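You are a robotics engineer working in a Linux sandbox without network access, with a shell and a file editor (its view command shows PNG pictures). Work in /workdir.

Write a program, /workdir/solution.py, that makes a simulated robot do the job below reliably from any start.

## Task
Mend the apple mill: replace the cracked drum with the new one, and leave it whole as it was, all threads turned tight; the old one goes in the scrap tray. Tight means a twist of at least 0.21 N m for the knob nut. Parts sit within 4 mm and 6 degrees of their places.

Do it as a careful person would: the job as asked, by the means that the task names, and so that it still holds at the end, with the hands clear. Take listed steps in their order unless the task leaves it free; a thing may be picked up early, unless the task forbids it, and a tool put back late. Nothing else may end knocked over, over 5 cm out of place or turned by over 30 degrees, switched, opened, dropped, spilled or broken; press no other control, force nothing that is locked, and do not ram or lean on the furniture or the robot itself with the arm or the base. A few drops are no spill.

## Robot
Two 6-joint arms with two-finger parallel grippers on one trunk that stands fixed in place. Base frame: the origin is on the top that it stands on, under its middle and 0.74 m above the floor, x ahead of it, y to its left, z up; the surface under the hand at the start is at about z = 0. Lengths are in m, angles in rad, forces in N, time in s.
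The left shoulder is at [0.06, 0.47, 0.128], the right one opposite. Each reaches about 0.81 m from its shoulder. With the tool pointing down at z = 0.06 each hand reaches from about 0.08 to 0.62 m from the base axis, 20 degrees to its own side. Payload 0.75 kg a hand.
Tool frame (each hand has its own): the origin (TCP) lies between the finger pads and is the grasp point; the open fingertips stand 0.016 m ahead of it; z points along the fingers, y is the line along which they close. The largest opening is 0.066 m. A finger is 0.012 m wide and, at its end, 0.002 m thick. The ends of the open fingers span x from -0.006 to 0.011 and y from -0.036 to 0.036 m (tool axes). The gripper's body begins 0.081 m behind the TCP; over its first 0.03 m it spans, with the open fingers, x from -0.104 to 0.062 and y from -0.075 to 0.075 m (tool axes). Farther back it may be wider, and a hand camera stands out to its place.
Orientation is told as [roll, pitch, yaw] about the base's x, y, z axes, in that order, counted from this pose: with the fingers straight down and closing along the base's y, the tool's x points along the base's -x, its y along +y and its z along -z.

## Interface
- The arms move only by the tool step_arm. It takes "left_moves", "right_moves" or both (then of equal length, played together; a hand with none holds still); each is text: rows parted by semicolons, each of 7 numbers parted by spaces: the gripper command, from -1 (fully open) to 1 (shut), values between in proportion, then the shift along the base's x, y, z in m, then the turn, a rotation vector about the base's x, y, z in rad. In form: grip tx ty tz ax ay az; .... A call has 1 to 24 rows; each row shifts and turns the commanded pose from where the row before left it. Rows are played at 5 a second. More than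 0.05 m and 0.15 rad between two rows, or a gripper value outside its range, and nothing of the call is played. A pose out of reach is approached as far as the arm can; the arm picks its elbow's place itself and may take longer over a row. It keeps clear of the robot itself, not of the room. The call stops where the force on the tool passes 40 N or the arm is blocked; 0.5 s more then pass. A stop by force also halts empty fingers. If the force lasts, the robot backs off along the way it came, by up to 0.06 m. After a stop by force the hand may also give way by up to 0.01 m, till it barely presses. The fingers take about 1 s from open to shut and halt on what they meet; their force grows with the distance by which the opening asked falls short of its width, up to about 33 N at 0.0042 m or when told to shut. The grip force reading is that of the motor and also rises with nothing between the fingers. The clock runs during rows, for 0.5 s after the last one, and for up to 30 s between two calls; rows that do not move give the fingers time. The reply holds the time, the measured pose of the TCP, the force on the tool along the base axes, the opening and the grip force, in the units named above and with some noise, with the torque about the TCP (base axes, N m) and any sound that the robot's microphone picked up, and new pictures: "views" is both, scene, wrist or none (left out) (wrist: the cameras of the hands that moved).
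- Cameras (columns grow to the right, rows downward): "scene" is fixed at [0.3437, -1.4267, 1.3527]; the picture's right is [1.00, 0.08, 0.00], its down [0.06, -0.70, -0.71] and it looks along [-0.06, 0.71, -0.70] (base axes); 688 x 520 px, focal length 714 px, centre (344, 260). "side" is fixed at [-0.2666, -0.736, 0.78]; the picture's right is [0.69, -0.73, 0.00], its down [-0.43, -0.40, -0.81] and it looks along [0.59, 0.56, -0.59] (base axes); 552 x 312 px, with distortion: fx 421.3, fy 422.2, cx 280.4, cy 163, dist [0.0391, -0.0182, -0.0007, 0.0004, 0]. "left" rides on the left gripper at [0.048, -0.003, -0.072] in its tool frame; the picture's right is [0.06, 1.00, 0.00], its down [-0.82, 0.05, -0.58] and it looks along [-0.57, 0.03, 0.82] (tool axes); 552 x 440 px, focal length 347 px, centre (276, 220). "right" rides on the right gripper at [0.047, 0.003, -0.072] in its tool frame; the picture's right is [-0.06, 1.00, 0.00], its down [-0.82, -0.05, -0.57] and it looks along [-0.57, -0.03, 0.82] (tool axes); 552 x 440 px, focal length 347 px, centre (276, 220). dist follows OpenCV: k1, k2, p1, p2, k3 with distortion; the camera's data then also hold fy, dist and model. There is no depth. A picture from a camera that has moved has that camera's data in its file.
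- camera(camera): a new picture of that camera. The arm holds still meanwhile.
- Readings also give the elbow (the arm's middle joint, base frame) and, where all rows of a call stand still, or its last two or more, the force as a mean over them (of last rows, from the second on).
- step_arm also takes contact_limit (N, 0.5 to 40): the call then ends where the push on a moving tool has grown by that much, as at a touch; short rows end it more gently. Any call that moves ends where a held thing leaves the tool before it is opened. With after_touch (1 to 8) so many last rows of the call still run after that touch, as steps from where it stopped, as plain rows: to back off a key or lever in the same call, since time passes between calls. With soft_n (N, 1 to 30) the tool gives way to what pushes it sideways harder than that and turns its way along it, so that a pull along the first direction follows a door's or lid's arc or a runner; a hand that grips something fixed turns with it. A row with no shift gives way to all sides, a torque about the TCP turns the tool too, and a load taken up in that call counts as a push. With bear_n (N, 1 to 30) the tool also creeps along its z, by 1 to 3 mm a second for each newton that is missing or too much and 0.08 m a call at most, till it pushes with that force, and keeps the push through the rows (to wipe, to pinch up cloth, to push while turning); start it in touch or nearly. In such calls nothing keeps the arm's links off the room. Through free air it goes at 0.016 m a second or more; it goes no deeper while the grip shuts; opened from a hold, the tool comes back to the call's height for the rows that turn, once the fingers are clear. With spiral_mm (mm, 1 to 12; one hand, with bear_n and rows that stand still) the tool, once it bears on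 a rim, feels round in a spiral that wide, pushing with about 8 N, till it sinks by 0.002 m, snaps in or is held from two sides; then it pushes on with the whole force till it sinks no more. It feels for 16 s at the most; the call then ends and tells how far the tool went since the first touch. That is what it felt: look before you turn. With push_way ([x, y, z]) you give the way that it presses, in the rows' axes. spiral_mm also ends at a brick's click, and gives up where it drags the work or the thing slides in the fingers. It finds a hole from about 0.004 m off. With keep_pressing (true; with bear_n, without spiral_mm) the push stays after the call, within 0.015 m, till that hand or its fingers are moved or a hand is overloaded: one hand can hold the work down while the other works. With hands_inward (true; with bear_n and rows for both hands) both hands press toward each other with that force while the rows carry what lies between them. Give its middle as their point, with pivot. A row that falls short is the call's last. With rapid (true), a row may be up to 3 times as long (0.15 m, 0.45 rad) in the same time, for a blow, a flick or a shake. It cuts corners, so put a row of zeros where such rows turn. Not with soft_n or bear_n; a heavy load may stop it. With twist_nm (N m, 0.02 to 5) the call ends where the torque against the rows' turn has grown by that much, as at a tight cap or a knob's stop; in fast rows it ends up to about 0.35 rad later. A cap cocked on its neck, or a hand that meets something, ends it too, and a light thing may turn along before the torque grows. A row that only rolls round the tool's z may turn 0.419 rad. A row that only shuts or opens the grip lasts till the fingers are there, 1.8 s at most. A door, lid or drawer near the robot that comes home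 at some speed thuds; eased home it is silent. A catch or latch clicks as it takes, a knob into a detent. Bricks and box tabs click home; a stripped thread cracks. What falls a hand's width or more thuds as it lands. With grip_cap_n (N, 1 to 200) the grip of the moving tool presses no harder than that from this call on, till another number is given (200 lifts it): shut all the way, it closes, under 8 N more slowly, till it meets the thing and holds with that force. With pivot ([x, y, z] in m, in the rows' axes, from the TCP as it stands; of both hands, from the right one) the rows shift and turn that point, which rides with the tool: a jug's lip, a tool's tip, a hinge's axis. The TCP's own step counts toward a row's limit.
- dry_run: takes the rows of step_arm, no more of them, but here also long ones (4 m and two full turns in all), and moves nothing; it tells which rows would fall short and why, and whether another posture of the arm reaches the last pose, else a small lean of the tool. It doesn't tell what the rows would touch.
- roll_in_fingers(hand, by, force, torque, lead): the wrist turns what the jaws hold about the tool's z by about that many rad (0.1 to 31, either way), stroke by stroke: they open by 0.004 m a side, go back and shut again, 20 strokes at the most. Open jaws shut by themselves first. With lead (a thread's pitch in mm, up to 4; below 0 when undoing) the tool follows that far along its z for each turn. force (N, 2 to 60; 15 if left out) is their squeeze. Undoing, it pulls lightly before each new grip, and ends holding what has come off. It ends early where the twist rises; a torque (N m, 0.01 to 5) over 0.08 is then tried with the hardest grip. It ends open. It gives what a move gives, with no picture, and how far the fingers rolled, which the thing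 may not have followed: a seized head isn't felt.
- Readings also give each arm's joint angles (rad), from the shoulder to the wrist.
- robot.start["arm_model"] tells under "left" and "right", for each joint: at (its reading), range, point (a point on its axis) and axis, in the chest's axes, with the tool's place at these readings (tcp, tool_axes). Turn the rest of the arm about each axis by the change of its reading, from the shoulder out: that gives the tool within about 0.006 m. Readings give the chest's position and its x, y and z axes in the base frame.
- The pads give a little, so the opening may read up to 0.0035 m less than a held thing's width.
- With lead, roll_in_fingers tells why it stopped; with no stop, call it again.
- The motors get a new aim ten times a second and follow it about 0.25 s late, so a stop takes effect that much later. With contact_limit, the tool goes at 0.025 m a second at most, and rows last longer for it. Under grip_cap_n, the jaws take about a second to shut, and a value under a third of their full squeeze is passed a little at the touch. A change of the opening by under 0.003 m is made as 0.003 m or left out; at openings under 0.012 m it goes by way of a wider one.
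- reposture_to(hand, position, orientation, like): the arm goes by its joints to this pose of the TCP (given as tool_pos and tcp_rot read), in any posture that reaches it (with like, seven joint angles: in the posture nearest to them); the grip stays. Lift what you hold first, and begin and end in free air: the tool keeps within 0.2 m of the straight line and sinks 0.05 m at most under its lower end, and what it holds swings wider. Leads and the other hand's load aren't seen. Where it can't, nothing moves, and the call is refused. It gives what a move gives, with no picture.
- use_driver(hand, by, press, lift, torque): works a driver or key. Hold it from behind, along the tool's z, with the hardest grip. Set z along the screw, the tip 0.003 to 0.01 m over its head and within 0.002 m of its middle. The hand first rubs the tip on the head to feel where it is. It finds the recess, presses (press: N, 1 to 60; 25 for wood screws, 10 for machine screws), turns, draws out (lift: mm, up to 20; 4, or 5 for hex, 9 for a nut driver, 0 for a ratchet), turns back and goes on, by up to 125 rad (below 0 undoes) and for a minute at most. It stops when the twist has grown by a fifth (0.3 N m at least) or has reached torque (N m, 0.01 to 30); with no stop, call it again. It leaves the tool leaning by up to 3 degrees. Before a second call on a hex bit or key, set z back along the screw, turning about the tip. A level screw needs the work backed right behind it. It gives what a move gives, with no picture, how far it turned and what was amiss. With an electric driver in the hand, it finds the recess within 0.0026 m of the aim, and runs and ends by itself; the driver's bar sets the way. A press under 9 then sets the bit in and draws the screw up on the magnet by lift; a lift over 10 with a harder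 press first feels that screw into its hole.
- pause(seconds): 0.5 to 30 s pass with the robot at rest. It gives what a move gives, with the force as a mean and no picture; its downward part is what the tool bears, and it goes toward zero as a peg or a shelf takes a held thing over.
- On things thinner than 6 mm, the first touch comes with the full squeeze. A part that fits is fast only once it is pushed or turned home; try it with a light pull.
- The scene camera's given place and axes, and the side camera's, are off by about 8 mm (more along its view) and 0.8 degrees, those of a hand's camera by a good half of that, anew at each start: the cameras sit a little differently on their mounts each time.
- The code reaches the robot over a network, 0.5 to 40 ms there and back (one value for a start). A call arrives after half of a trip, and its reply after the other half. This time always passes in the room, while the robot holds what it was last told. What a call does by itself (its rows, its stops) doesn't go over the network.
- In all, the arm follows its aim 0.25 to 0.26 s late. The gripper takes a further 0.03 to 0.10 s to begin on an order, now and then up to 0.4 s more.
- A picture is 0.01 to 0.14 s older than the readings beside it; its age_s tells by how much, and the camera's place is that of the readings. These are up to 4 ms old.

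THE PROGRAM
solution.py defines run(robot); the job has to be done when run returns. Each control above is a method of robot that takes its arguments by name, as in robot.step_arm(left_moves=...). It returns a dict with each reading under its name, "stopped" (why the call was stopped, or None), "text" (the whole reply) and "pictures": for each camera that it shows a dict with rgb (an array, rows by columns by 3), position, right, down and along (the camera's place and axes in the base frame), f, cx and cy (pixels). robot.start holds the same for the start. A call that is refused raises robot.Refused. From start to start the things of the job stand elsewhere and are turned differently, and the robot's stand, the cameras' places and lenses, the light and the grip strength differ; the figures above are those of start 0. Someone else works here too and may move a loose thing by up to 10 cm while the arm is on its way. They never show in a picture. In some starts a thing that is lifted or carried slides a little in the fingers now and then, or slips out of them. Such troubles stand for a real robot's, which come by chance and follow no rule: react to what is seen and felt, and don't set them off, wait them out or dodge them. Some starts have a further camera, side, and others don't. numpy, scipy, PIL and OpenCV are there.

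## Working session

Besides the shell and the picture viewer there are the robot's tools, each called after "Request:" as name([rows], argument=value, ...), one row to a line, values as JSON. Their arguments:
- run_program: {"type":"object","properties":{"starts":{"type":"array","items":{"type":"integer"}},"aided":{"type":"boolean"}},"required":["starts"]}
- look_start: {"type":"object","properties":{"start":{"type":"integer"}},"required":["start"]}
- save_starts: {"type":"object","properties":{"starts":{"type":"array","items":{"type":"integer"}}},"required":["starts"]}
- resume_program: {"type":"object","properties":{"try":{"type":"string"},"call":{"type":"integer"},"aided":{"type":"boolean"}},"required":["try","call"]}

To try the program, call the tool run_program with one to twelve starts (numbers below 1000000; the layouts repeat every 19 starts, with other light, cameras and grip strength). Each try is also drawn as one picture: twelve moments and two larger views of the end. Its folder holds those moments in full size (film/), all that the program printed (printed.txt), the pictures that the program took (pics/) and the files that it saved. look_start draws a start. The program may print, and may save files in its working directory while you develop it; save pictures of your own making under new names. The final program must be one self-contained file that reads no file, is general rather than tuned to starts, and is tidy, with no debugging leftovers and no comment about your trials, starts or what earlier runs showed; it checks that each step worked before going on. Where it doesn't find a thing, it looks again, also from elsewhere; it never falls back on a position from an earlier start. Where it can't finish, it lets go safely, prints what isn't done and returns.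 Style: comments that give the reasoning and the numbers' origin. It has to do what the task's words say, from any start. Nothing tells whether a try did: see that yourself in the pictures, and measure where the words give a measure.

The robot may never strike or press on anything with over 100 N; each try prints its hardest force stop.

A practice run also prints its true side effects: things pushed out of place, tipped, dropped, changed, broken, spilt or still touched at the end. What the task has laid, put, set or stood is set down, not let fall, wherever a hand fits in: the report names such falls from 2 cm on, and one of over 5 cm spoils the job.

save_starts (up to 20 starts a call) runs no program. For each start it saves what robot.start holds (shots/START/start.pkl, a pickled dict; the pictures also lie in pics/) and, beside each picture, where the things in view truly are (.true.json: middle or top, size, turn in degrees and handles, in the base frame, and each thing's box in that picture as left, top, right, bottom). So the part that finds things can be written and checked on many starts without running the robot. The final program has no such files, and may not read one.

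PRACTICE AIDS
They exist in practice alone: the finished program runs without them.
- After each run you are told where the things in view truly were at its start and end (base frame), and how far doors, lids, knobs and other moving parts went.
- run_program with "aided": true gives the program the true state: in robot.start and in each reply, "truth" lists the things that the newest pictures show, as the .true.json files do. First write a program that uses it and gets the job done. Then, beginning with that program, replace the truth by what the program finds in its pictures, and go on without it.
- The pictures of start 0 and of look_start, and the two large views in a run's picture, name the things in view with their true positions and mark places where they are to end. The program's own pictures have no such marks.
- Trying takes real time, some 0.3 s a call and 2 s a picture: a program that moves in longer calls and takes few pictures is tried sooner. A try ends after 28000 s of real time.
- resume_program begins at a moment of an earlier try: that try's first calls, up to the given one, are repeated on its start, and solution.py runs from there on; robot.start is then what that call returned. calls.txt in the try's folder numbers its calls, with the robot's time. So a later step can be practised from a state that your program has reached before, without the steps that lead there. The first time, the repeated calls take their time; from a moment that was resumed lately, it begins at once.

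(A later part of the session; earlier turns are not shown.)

Request:
run_program(starts=[69,70,71,72,73,74,75,76,77,78], aided=false)

```text
start 69: the program ran to its end; ended at 2355 s after 1252 calls; force stops 0; side effects: none; picture: runs/048_start69/film.png
truly, at the start (base frame, m): new drum middle [0.126, -0.058, 0.024], turned -104.0 degrees; spacer ring middle [0.255, -0.133, 0.089], turned 90.0 degrees; handwheel middle [0.255, -0.164, 0.09], turned 90.0 degrees; bearing cap middle [0.255, -0.002, 0.104], turned -90.0 degrees; bearing cap middle [0.255, -0.118, 0.104], turned -90.0 degrees; wooden hopper middle [0.255, -0.06, 0.146], turned -90.0 degrees; knob nut middle [0.291, -0.002, 0.166], turned -90.0 degrees; knob nut middle [0.219, -0.118, 0.166], turned -90.0 degrees; cracked drum middle [0.255, -0.077, 0.09], turned -90.0 degrees; scrap tray inside top [0.43, 0.2, 0.004], turned -90.0 degrees; drum stand middle [0.27, 0.19, 0.018], turned -90.0 degrees; slotted block middle [0.23, -0.322, 0.009], turned -90.0 degrees; scrap tray middle [0.43, 0.2, 0.013], turned -90.0 degrees; leaflet middle [0.559, -0.371, 0.133], turned -75.0 degrees
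truly, at the end (base frame, m): new drum middle [0.255, -0.075, 0.09], turned -90.0 degrees; spacer ring middle [0.255, -0.131, 0.089], turned 0.0 degrees; handwheel middle [0.255, -0.165, 0.089], turned 0.0 degrees; bearing cap middle [0.254, -0.002, 0.104], turned -90.0 degrees; bearing cap middle [0.255, -0.117, 0.104], turned -90.0 degrees; wooden hopper middle [0.254, -0.061, 0.146], turned -90.0 degrees; knob nut middle [0.291, -0.002, 0.166], turned 88.0 degrees; knob nut middle [0.219, -0.118, 0.166], turned 95.0 degrees; cracked drum middle [0.433, 0.201, 0.027], turned -90.0 degrees; scrap tray inside top [0.43, 0.2, 0.004], turned -90.0 degrees; leaflet middle [0.559, -0.371, 0.133], turned -75.0 degrees; slotted block middle [0.23, -0.322, 0.009], turned -90.0 degrees; drum stand middle [0.27, 0.19, 0.018], turned -90.0 degrees
Trying again: the fingers closed to 0 mm, which is not the knob nut's width.
Trying again: the knob nut has slipped out of the fingers.
The mill is mended, and the cracked drum lies in the scrap tray.

start 70: the program ran to its end; ended at 1660 s after 894 calls; force stops 0; side effects: none; picture: runs/048_start70/film.png
truly, at the start (base frame, m): new drum middle [0.233, 0.067, 0.024], turned -10.0 degrees; spacer ring middle [0.255, -0.132, 0.089], turned 90.0 degrees; handwheel middle [0.255, -0.164, 0.09], turned 90.0 degrees; bearing cap middle [0.255, -0.002, 0.104], turned -90.0 degrees; bearing cap middle [0.255, -0.118, 0.104], turned -90.0 degrees; wooden hopper middle [0.255, -0.06, 0.146], turned -90.0 degrees; knob nut middle [0.291, -0.002, 0.166], turned -90.0 degrees; knob nut middle [0.219, -0.118, 0.166], turned -90.0 degrees; cracked drum middle [0.255, -0.077, 0.09], turned -90.0 degrees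; scrap tray inside top [0.43, 0.2, 0.004], turned -90.0 degrees; drum stand middle [0.27, 0.19, 0.018], turned -90.0 degrees; scrap tray middle [0.43, 0.2, 0.013], turned -90.0 degrees; slotted block middle [0.23, -0.322, 0.009], turned -90.0 degrees; leaflet middle [0.497, -0.386, 0.133], turned -89.0 degrees
truly, at the end (base frame, m): new drum middle [0.255, -0.075, 0.09], turned -90.0 degrees; handwheel middle [0.254, -0.165, 0.089], turned 0.0 degrees; bearing cap middle [0.255, -0.002, 0.104], turned -90.0 degrees; bearing cap middle [0.255, -0.118, 0.104], turned -90.0 degrees; wooden hopper middle [0.255, -0.061, 0.146], turned -90.0 degrees; knob nut middle [0.291, -0.002, 0.166], turned -163.0 degrees; knob nut middle [0.219, -0.118, 0.166], turned 16.0 degrees; cracked drum middle [0.432, 0.2, 0.027], turned -89.0 degrees; scrap tray inside top [0.43, 0.2, 0.004], turned -90.0 degrees; leaflet middle [0.497, -0.386, 0.133], turned -89.0 degrees; slotted block middle [0.23, -0.322, 0.009], turned -90.0 degrees; drum stand middle [0.27, 0.19, 0.018], turned -90.0 degrees
The mill is mended, and the cracked drum lies in the scrap tray.

start 71: the program ran to its end; ended at 1730 s after 978 calls; force stops 0; side effects: none; picture: runs/048_start71/film.png
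truly, at the start (base frame, m): new drum middle [0.073, 0.249, 0.03], turned 14.0 degrees; spacer ring middle [0.155, -0.082, 0.089], turned 90.0 degrees; handwheel middle [0.155, -0.114, 0.09], turned 90.0 degrees; bearing cap middle [0.155, 0.048, 0.104], turned -90.0 degrees; bearing cap middle [0.155, -0.068, 0.104], turned -90.0 degrees; wooden hopper middle [0.155, -0.01, 0.146], turned -90.0 degrees; knob nut middle [0.191, 0.048, 0.166], turned -90.0 degrees; knob nut middle [0.119, -0.068, 0.166], turned -90.0 degrees; cracked drum middle [0.155, -0.027, 0.09], turned -90.0 degrees; scrap tray inside top [0.33, 0.25, 0.004], turned -90.0 degrees; leaflet middle [0.5, -0.414, 0.133], turned -78.0 degrees; scrap tray middle [0.33, 0.25, 0.013], turned -90.0 degrees; drum stand middle [0.131, 0.254, 0.018], turned -71.0 degrees; slotted block middle [0.13, -0.272, 0.009], turned -90.0 degrees
truly, at the end (base frame, m): new drum middle [0.155, -0.026, 0.09], turned -90.0 degrees; spacer ring middle [0.155, -0.081, 0.089], turned -180.0 degrees; handwheel middle [0.155, -0.112, 0.089], turned 180.0 degrees; bearing cap middle [0.154, 0.048, 0.104], turned -90.0 degrees; bearing cap middle [0.155, -0.067, 0.104], turned -90.0 degrees; wooden hopper middle [0.155, -0.01, 0.146], turned -90.0 degrees; knob nut middle [0.191, 0.048, 0.166], turned -31.0 degrees; knob nut middle [0.119, -0.068, 0.166], turned -7.0 degrees; cracked drum middle [0.331, 0.25, 0.027], turned -90.0 degrees; scrap tray inside top [0.33, 0.25, 0.004], turned -90.0 degrees; leaflet middle [0.5, -0.414, 0.133], turned -78.0 degrees; scrap tray middle [0.33, 0.25, 0.013], turned -90.0 degrees; slotted block middle [0.13, -0.272, 0.009], turned -90.0 degrees; drum stand middle [0.131, 0.254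, 0.018], turned -71.0 degrees
Trying again: the knob nut has shifted in the fingers.
The mill is mended, and the cracked drum lies in the scrap tray.

start 72: the program ran to its end; ended at 2160 s after 1180 calls; force stops 0; side effects: none; picture: runs/048_start72/film.png
truly, at the start (base frame, m): new drum middle [0.163, 0.079, 0.024], turned -15.0 degrees; spacer ring middle [0.255, -0.132, 0.089], turned 90.0 degrees; handwheel middle [0.255, -0.164, 0.09], turned 90.0 degrees; bearing cap middle [0.255, -0.002, 0.104], turned -90.0 degrees; bearing cap middle [0.255, -0.118, 0.104], turned -90.0 degrees; wooden hopper middle [0.255, -0.06, 0.146], turned -90.0 degrees; knob nut middle [0.291, -0.002, 0.166], turned -90.0 degrees; knob nut middle [0.219, -0.118, 0.166], turned -90.0 degrees; cracked drum middle [0.255, -0.077, 0.09], turned -90.0 degrees; scrap tray inside top [0.43, 0.2, 0.004], turned -90.0 degrees; drum stand middle [0.27, 0.19, 0.018], turned -90.0 degrees; slotted block middle [0.23, -0.322, 0.009], turned -90.0 degrees; scrap tray middle [0.43, 0.2, 0.013], turned -90.0 degrees; leaflet middle [0.58, -0.359, 0.133], turned -70.0 degrees
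truly, at the end (base frame, m): new drum middle [0.255, -0.075, 0.09], turned -90.0 degrees; handwheel middle [0.255, -0.164, 0.089], turned 0.0 degrees; bearing cap middle [0.255, -0.002, 0.104], turned -90.0 degrees; bearing cap middle [0.255, -0.118, 0.104], turned -90.0 degrees; wooden hopper middle [0.255, -0.06, 0.146], turned -90.0 degrees; knob nut middle [0.291, -0.002, 0.166], turned 178.0 degrees; knob nut middle [0.219, -0.118, 0.166], turned -30.0 degrees; cracked drum middle [0.432, 0.202, 0.027], turned -90.0 degrees; scrap tray inside top [0.43, 0.2, 0.004], turned -90.0 degrees; slotted block middle [0.23, -0.322, 0.009], turned -90.0 degrees; leaflet middle [0.58, -0.359, 0.133], turned -70.0 degrees; drum stand middle [0.27, 0.19, 0.018], turned -90.0 degrees
Trying again: the fingers closed to 27 mm, which is not the knob nut's width.
Trying again: the fingers closed to 27 mm, which is not the knob nut's width.
Trying again: the right arm stopped: stopped in row 6 (right hand): the arm was blocked (hand on something outside); the commanded pose is now the measured one.
Trying again: the right arm stopped: stopped in row 8 (right hand): the arm was blocked (hand on something outside); the commanded pose is now the measured one.
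Trying again: the right arm stopped: stopped in row 9 (right hand): the arm was blocked (hand on something outside); the commanded pose is now the measured one.
Trying again: the fingers closed to 27 mm, which is not the knob nut's width.
Trying again: the right arm stopped: stopped in row 11 (right hand): the arm was blocked (hand on something outside); the commanded pose is now the measured one.
Trying again: the fingers closed to 27 mm, which is not the knob nut's width.
The mill is mended, and the cracked drum lies in the scrap tray.

start 73: the program ran to its end; ended at 802 s after 434 calls; force stops 3, the hardest at 54 N; side effects: none; picture: runs/048_start73/film.png
truly, at the start (base frame, m): new drum middle [0.051, 0.129, 0.028], turned 20.0 degrees; handwheel middle [0.255, -0.064, 0.09], turned 90.0 degrees; bearing cap middle [0.255, 0.098, 0.104], turned -90.0 degrees; bearing cap middle [0.255, -0.018, 0.104], turned -90.0 degrees; wooden hopper middle [0.255, 0.04, 0.146], turned -90.0 degrees; knob nut middle [0.291, 0.098, 0.166], turned -90.0 degrees; knob nut middle [0.219, -0.018, 0.166], turned -90.0 degrees; cracked drum middle [0.255, 0.023, 0.09], turned -90.0 degrees; scrap tray inside top [0.43, 0.3, 0.004], turned -90.0 degrees; scrap tray middle [0.43, 0.3, 0.013], turned -90.0 degrees; drum stand middle [0.127, 0.194, 0.018], turned -59.0 degrees; leaflet middle [0.502, -0.206, 0.133], turned -93.0 degrees; slotted block middle [0.23, -0.222, 0.009], turned -90.0 degrees
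truly, at the end (base frame, m): new drum middle [0.051, 0.129, 0.028], turned 20.0 degrees; handwheel middle [0.255, -0.064, 0.09], turned 90.0 degrees; bearing cap middle [0.254, 0.098, 0.104], turned -90.0 degrees; bearing cap middle [0.255, -0.018, 0.104], turned -90.0 degrees; wooden hopper middle [0.255, 0.04, 0.146], turned -90.0 degrees; knob nut middle [0.291, 0.098, 0.173], turned -151.0 degrees; knob nut middle [0.219, -0.018, 0.166], turned -90.0 degrees; cracked drum middle [0.255, 0.023, 0.09], turned -90.0 degrees; scrap tray inside top [0.43, 0.3, 0.004], turned -90.0 degrees; scrap tray middle [0.43, 0.3, 0.013], turned -90.0 degrees; slotted block middle [0.23, -0.222, 0.009], turned -90.0 degrees; leaflet middle [0.502, -0.206, 0.133], turned -93.0 degrees
it at 54 N (the readings are from after the stop); the commanded pose is now the measured one.
Trying again: the left arm stopped: stopped in row 8 (left hand): the arm was blocked (hand on something outside); the commanded pose is now the measured one.
Trying again: the left arm stopped: stopped in row 9 (left hand): the arm was blocked (hand on something outside); the commanded pose is now the measured one.
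Trying again: the left arm stopped: stopped in row 5 (left hand): the force on the tool passed its limit at 44 N (the readings are from after the stop); the commanded pose is now the measured one.
Trying again: the left arm stopped: stopped in row 7 (left hand): the force on the tool passed its limit at 40 N (the readings are from after the stop); the commanded pose is now the measured one.
Trying again: the fingers closed to 27 mm, which is not the knob nut's width.
Trying again: the fingers closed to 26 mm, which is not the knob nut's width.
Trying again: the fingers closed to 26 mm, which is not the knob nut's width.
Trying again: the fingers closed to 26 mm, which is not the knob nut's width.
Trying again: the fingers closed to 27 mm, which is not the knob nut's width.
Trying again: the fingers closed to 26 mm, which is not the knob nut's width.
Trying again: the fingers closed to 26 mm, which is not the knob nut's width.
Trying again: the fingers closed to 26 mm, which is not the knob nut's width.
Trying again: the fingers closed to 26 mm, which is not the knob nut's width.
Trying again: the fingers closed to 26 mm, which is not the knob nut's width.
Trying again: the fingers closed to 26 mm, which is not the knob nut's width.
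Trying again: the fingers closed to 26 mm, which is not the knob nut's width.
Trying again: the fingers closed to 26 mm, which is not the knob nut's width.
Trying again: no arm can take the knob nut where it is to go.
Trying again: the fingers closed to 26 mm, which is not the knob nut's width.
Giving up: the knob nut could not be put in its place.  Not done:
  the knob nut to the table
  the knob nut to the table
  the hopper to the table
  the handwheel to the table
  the spacer ring to the table
  the bearing cap to the table
  the bearing cap to the table
  the cracked drum to the scrap tray
  the new drum to the mill
  the bearing cap to the mill
  the bearing cap to the mill
  the spacer ring to the new drum
  the handwheel to the new drum
  the hopper to the mill
  the knob nut to the mill
  the knob nut to the mill

start 74: the program ran to its end; ended at 1962 s after 1103 calls; force stops 0; side effects: none; picture: runs/048_start74/film.png
truly, at the start (base frame, m): new drum middle [0.244, 0.057, 0.024], turned 169.0 degrees; spacer ring middle [0.255, -0.133, 0.089], turned 90.0 degrees; handwheel middle [0.255, -0.164, 0.09], turned 90.0 degrees; bearing cap middle [0.255, -0.002, 0.104], turned -90.0 degrees; bearing cap middle [0.255, -0.118, 0.104], turned -90.0 degrees; wooden hopper middle [0.255, -0.06, 0.146], turned -90.0 degrees; knob nut middle [0.291, -0.002, 0.166], turned -90.0 degrees; knob nut middle [0.219, -0.118, 0.166], turned -90.0 degrees; cracked drum middle [0.255, -0.077, 0.09], turned -90.0 degrees; scrap tray inside top [0.43, 0.2, 0.004], turned -90.0 degrees; drum stand middle [0.27, 0.19, 0.018], turned -90.0 degrees; scrap tray middle [0.43, 0.2, 0.013], turned -90.0 degrees; slotted block middle [0.23, -0.322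, 0.009], turned -90.0 degrees; leaflet middle [0.526, -0.305, 0.133], turned -99.0 degrees
truly, at the end (base frame, m): new drum middle [0.255, -0.075, 0.09], turned -90.0 degrees; spacer ring middle [0.254, -0.131, 0.089], turned 180.0 degrees; handwheel middle [0.255, -0.165, 0.089], turned 0.0 degrees; bearing cap middle [0.255, -0.002, 0.104], turned -90.0 degrees; bearing cap middle [0.255, -0.118, 0.104], turned -90.0 degrees; wooden hopper middle [0.254, -0.061, 0.146], turned -90.0 degrees; knob nut middle [0.291, -0.002, 0.166], turned -49.0 degrees; knob nut middle [0.219, -0.118, 0.166], turned 47.0 degrees; cracked drum middle [0.432, 0.202, 0.027], turned -90.0 degrees; scrap tray inside top [0.43, 0.2, 0.004], turned -90.0 degrees; slotted block middle [0.23, -0.322, 0.009], turned -90.0 degrees; leaflet middle [0.526, -0.305, 0.133], turned -99.0 degrees; drum stand middle [0.27, 0.19, 0.018], turned -90.0 degrees
Trying again: the bearing cap does not go in.
Trying again: the bearing cap does not go in.
The mill is mended, and the cracked drum lies in the scrap tray.

start 75: the program ran to its end; ended at 1492 s after 819 calls; force stops 0; side effects: none; picture: runs/048_start75/film.png
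truly, at the start (base frame, m): new drum middle [0.156, 0.221, 0.029], turned 31.0 degrees; spacer ring middle [0.255, -0.133, 0.089], turned 90.0 degrees; handwheel middle [0.255, -0.164, 0.09], turned 90.0 degrees; bearing cap middle [0.255, -0.002, 0.104], turned -90.0 degrees; bearing cap middle [0.255, -0.118, 0.104], turned -90.0 degrees; wooden hopper middle [0.255, -0.06, 0.146], turned -90.0 degrees; knob nut middle [0.291, -0.002, 0.166], turned -90.0 degrees; knob nut middle [0.219, -0.118, 0.166], turned -90.0 degrees; cracked drum middle [0.255, -0.077, 0.09], turned -90.0 degrees; scrap tray inside top [0.43, 0.2, 0.004], turned -90.0 degrees; drum stand middle [0.238, 0.224, 0.018], turned -75.0 degrees; scrap tray middle [0.43, 0.2, 0.013], turned -90.0 degrees; slotted block middle [0.23, -0.322, 0.009], turned -90.0 degrees
truly, at the end (base frame, m): new drum middle [0.255, -0.076, 0.09], turned -90.0 degrees; handwheel middle [0.256, -0.162, 0.089], turned -180.0 degrees; bearing cap middle [0.254, -0.002, 0.104], turned -90.0 degrees; bearing cap middle [0.255, -0.118, 0.104], turned -90.0 degrees; wooden hopper middle [0.255, -0.06, 0.146], turned -91.0 degrees; knob nut middle [0.291, -0.002, 0.166], turned -34.0 degrees; knob nut middle [0.219, -0.118, 0.166], turned 58.0 degrees; cracked drum middle [0.432, 0.202, 0.027], turned -90.0 degrees; scrap tray inside top [0.43, 0.2, 0.004], turned -90.0 degrees; slotted block middle [0.23, -0.322, 0.009], turned -90.0 degrees; leaflet middle [0.596, -0.434, 0.133], turned -82.0 degrees; drum stand middle [0.238, 0.224, 0.018], turned -75.0 degrees
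The mill is mended, and the cracked drum lies in the scrap tray.

start 76: the program ran to its end; ended at 1860 s after 1032 calls; force stops 0; side effects: none; picture: runs/048_start76/film.png
truly, at the start (base frame, m): new drum middle [0.398, -0.022, 0.024], turned 26.0 degrees; spacer ring middle [0.255, -0.133, 0.089], turned 90.0 degrees; handwheel middle [0.255, -0.164, 0.09], turned 90.0 degrees; bearing cap middle [0.255, -0.002, 0.104], turned -90.0 degrees; bearing cap middle [0.255, -0.118, 0.104], turned -90.0 degrees; wooden hopper middle [0.255, -0.06, 0.146], turned -90.0 degrees; knob nut middle [0.291, -0.002, 0.166], turned -90.0 degrees; knob nut middle [0.219, -0.118, 0.166], turned -90.0 degrees; cracked drum middle [0.255, -0.077, 0.09], turned -90.0 degrees; scrap tray inside top [0.43, 0.2, 0.004], turned -90.0 degrees; drum stand middle [0.27, 0.19, 0.018], turned -90.0 degrees; scrap tray middle [0.43, 0.2, 0.013], turned -90.0 degrees; slotted block middle [0.23, -0.322, 0.009], turned -90.0 degrees
truly, at the end (base frame, m): new drum middle [0.255, -0.075, 0.09], turned -90.0 degrees; handwheel middle [0.256, -0.161, 0.089], turned 0.0 degrees; bearing cap middle [0.255, -0.001, 0.104], turned -90.0 degrees; bearing cap middle [0.255, -0.118, 0.104], turned -90.0 degrees; wooden hopper middle [0.254, -0.06, 0.146], turned -90.0 degrees; knob nut middle [0.291, -0.002, 0.166], turned -47.0 degrees; knob nut middle [0.219, -0.118, 0.166], turned 15.0 degrees; cracked drum middle [0.432, 0.201, 0.027], turned -90.0 degrees; scrap tray inside top [0.43, 0.2, 0.004], turned -90.0 degrees; leaflet middle [0.498, -0.461, 0.133], turned -101.0 degrees; slotted block middle [0.23, -0.322, 0.009], turned -90.0 degrees; drum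 stand middle [0.27, 0.19, 0.018], turned -90.0 degrees
The mill is mended, and the cracked drum lies in the scrap tray.

start 77: the program ran to its end; ended at 1953 s after 1062 calls; force stops 0; side effects: none; picture: runs/048_start77/film.png
truly, at the start (base frame, m): new drum middle [0.04, 0.18, 0.03], turned -148.0 degrees; spacer ring middle [0.205, -0.133, 0.089], turned 90.0 degrees; handwheel middle [0.205, -0.164, 0.09], turned 90.0 degrees; bearing cap middle [0.205, -0.002, 0.104], turned -90.0 degrees; bearing cap middle [0.205, -0.118, 0.104], turned -90.0 degrees; wooden hopper middle [0.205, -0.06, 0.146], turned -90.0 degrees; knob nut middle [0.241, -0.002, 0.166], turned -90.0 degrees; knob nut middle [0.169, -0.118, 0.166], turned -90.0 degrees; cracked drum middle [0.205, -0.077, 0.09], turned -90.0 degrees; scrap tray inside top [0.38, 0.2, 0.004], turned -90.0 degrees; scrap tray middle [0.38, 0.2, 0.013], turned -90.0 degrees; drum stand middle [0.104, 0.21, 0.018], turned -56.0 degrees; slotted block middle [0.18, -0.322, 0.009], turned -90.0 degrees; leaflet middle [0.5, -0.39, 0.133], turned -87.0 degrees
truly, at the end (base frame, m): new drum middle [0.205, -0.075, 0.09], turned -90.0 degrees; spacer ring middle [0.205, -0.132, 0.089], turned -180.0 degrees; handwheel middle [0.205, -0.162, 0.089], turned -180.0 degrees; bearing cap middle [0.205, -0.001, 0.104], turned -90.0 degrees; bearing cap middle [0.206, -0.118, 0.104], turned -90.0 degrees; wooden hopper middle [0.205, -0.059, 0.146], turned -90.0 degrees; knob nut middle [0.241, -0.002, 0.166], turned -128.0 degrees; knob nut middle [0.169, -0.118, 0.166], turned -70.0 degrees; cracked drum middle [0.381, 0.2, 0.027], turned -90.0 degrees; scrap tray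 inside top [0.38, 0.2, 0.004], turned -90.0 degrees; leaflet middle [0.5, -0.39, 0.133], turned -87.0 degrees; slotted block middle [0.18, -0.322, 0.009], turned -90.0 degrees
Trying again: the bearing cap has slipped out of the fingers.
The mill is mended, and the cracked drum lies in the scrap tray.

start 78: the program ran to its end; ended at 1729 s after 933 calls; force stops 0; side effects: none; picture: runs/048_start78/film.png
truly, at the start (base frame, m): new drum middle [0.068, 0.224, 0.024], turned 24.0 degrees; spacer ring middle [0.255, -0.132, 0.089], turned 90.0 degrees; handwheel middle [0.255, -0.164, 0.09], turned 90.0 degrees; bearing cap middle [0.255, -0.002, 0.104], turned -90.0 degrees; bearing cap middle [0.255, -0.118, 0.104], turned -90.0 degrees; wooden hopper middle [0.255, -0.06, 0.146], turned -90.0 degrees; knob nut middle [0.291, -0.002, 0.166], turned -90.0 degrees; knob nut middle [0.219, -0.118, 0.166], turned -90.0 degrees; cracked drum middle [0.255, -0.077, 0.09], turned -90.0 degrees; scrap tray inside top [0.43, 0.2, 0.004], turned -90.0 degrees; drum stand middle [0.229, 0.178, 0.018], turned -115.0 degrees; scrap tray middle [0.43, 0.2, 0.013], turned -90.0 degrees; slotted block middle [0.23, -0.322, 0.009], turned -90.0 degrees
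truly, at the end (base frame, m): new drum middle [0.255, -0.076, 0.09], turned -90.0 degrees; handwheel middle [0.255, -0.164, 0.089], turned 0.0 degrees; bearing cap middle [0.254, -0.002, 0.104], turned -89.0 degrees; bearing cap middle [0.255, -0.117, 0.104], turned -90.0 degrees; wooden hopper middle [0.255, -0.06, 0.146], turned -90.0 degrees; knob nut middle [0.291, -0.002, 0.166], turned -35.0 degrees; knob nut middle [0.219, -0.118, 0.166], turned 46.0 degrees; cracked drum middle [0.433, 0.2, 0.027], turned -89.0 degrees; scrap tray inside top [0.43, 0.2, 0.004], turned -90.0 degrees; slotted block middle [0.23, -0.322, 0.009], turned -90.0 degrees; leaflet middle [0.589, -0.407, 0.133], turned -90.0 degrees
Trying again: the new drum is not where it was.
The mill is mended, and the cracked drum lies in the scrap tray.
```

View /workdir/runs/048_start73/film.png

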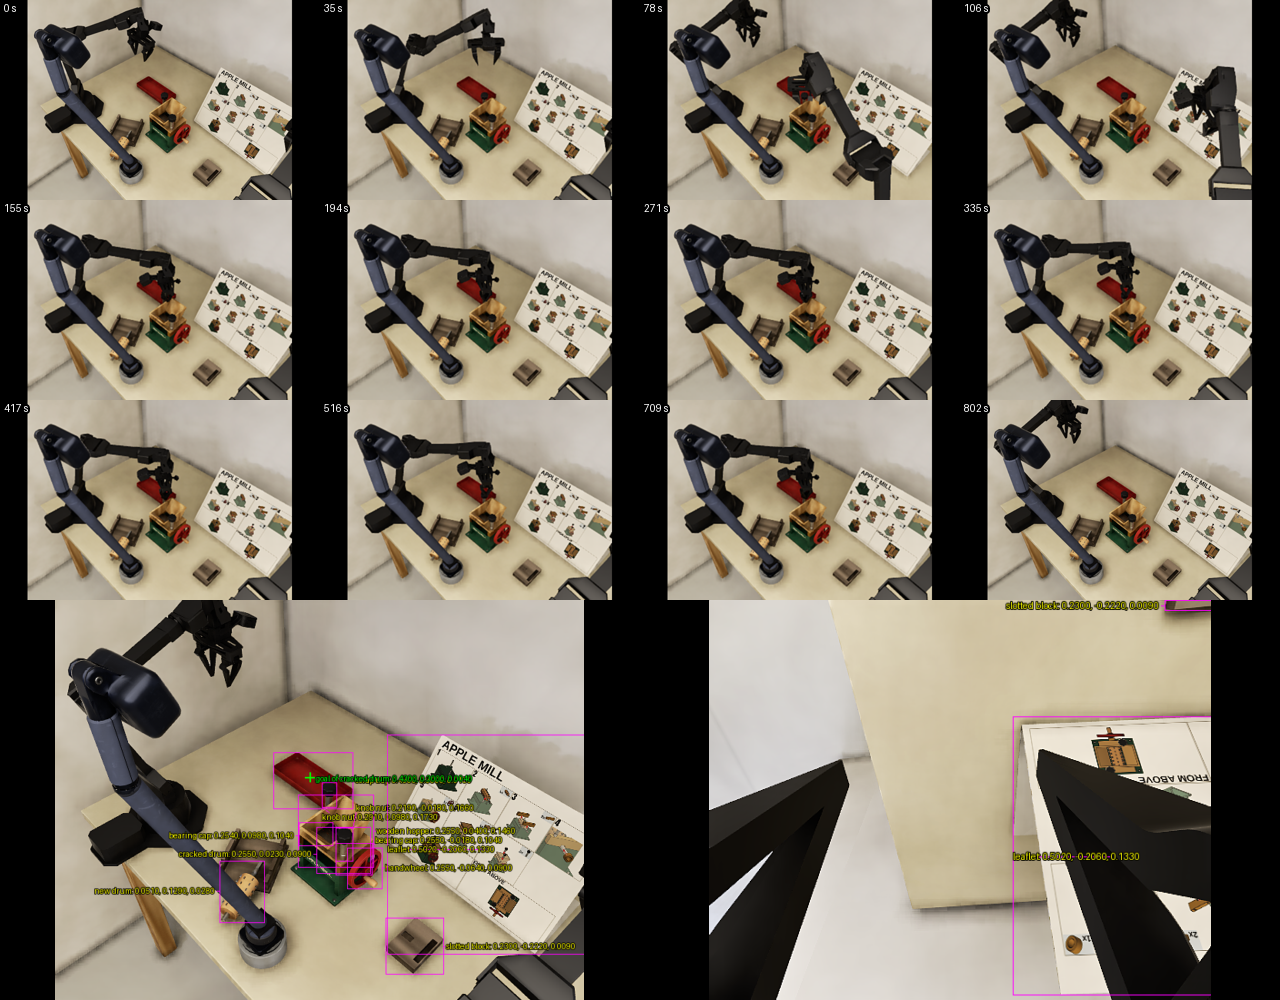

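```bash
cd /workdir; ls runs/048_start73 | head; ls runs/048_start73/pics | wc -l; head -30 runs/048_start73/printed.txt | cut -c1-200; wc -l runs/048_start73/calls.txt; sed -n 55,130p runs/048_start73/calls.txt | cut -c1-220
```

```text
calls.txt
film
film.png
pics
printed.txt
solution.py
144
Trying again: the left arm stopped: stopped in row 8 (left hand): the force on the tool passed its limit at 54 N (the readings are from after the stop); the commanded pose is now the measured one.
Trying again: the left arm stopped: stopped in row 8 (left hand): the arm was blocked (hand on something outside); the commanded pose is now the measured one.
Trying again: the left arm stopped: stopped in row 9 (left hand): the arm was blocked (hand on something outside); the commanded pose is now the measured one.
Trying again: the left arm stopped: stopped in row 5 (left hand): the force on the tool passed its limit at 44 N (the readings are from after the stop); the commanded pose is now the measured one.
Trying again: the left arm stopped: stopped in row 7 (left hand): the force on the tool passed its limit at 40 N (the readings are from after the stop); the commanded pose is now the measured one.
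Trying again: the fingers closed to 27 mm, which is not the knob nut's width.
Trying again: the fingers closed to 26 mm, which is not the knob nut's width.
Trying again: the fingers closed to 26 mm, which is not the knob nut's width.
Trying again: the fingers closed to 26 mm, which is not the knob nut's width.
Trying again: the fingers closed to 27 mm, which is not the knob nut's width.
Trying again: the fingers closed to 26 mm, which is not the knob nut's width.
Trying again: the fingers closed to 26 mm, which is not the knob nut's width.
Trying again: the fingers closed to 26 mm, which is not the knob nut's width.
Trying again: the fingers closed to 26 mm, which is not the knob nut's width.
Trying again: the fingers closed to 26 mm, which is not the knob nut's width.
Trying again: the fingers closed to 26 mm, which is not the knob nut's width.
Trying again: the fingers closed to 26 mm, which is not the knob nut's width.
Trying again: the fingers closed to 26 mm, which is not the knob nut's width.
Trying again: no arm can take the knob nut where it is to go.
Trying again: the fingers closed to 26 mm, which is not the knob nut's width.
Giving up: the knob nut could not be put in its place.  Not done:
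  the knob nut to the table
  the knob nut to the table
  the hopper to the table
  the handwheel to the table
  the spacer ring to the table
  the bearing cap to the table
  the bearing cap to the table
  the cracked drum to the scrap tray
  the new drum to the mill
434 runs/048_start73/calls.txt
55 129.6 s step_arm
56 130.5 s step_arm
57 132.0 s step_arm
58 132.8 s reposture_to
59 137.2 s step_arm
60 139.5 s step_arm
61 140.2 s reposture_to
62 140.9 s step_arm
63 142.6 s step_arm
64 144.3 s step_arm
65 145.0 s step_arm
66 148.4 s step_arm
67 149.9 s step_arm
68 155.4 s step_arm
69 157.5 s step_arm
70 158.2 s reposture_to
71 159.1 s step_arm
72 161.2 s step_arm
73 162.4 s step_arm
74 164.3 s step_arm
75 165.0 s reposture_to
76 165.7 s step_arm
77 169.9 s step_arm
78 171.7 s step_arm
79 172.4 s reposture_to
80 173.1 s step_arm
81 176.2 s step_arm
82 177.6 s step_arm
83 178.3 s reposture_to
84 179.0 s step_arm
85 183.3 s step_arm
86 186.5 s step_arm
87 187.3 s reposture_to
88 188.0 s step_arm
89 189.5 s step_arm
90 191.2 s step_arm
91 191.9 s step_arm
92 194.1 s step_arm
93 195.6 s step_arm
94 197.1 s step_arm
95 198.4 s step_arm
96 203.9 s step_arm
97 205.9 s step_arm
98 206.6 s reposture_to
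99 207.5 s step_arm
100 209.7 s step_arm
101 210.8 s step_arm
102 212.3 s step_arm
103 217.4 s step_arm
104 218.2 s reposture_to
105 218.9 s step_arm
106 223.2 s step_arm
107 225.3 s step_arm
108 226.1 s reposture_to
109 226.8 s step_arm
110 229.2 s step_arm
111 232.1 s step_arm
112 232.9 s reposture_to
113 233.6 s step_arm
114 236.4 s step_arm
115 239.9 s step_arm
116 240.6 s reposture_to
117 241.3 s step_arm
118 243.0 s step_arm
119 244.6 s step_arm
120 245.3 s step_arm
121 248.0 s step_arm
122 249.5 s step_arm
123 250.6 s step_arm
124 254.1 s step_arm
125 255.0 s step_arm
126 255.8 s step_arm
127 256.7 s step_arm
128 260.2 s step_arm
129 261.1 s step_arm
130 264.6 s step_arm
```

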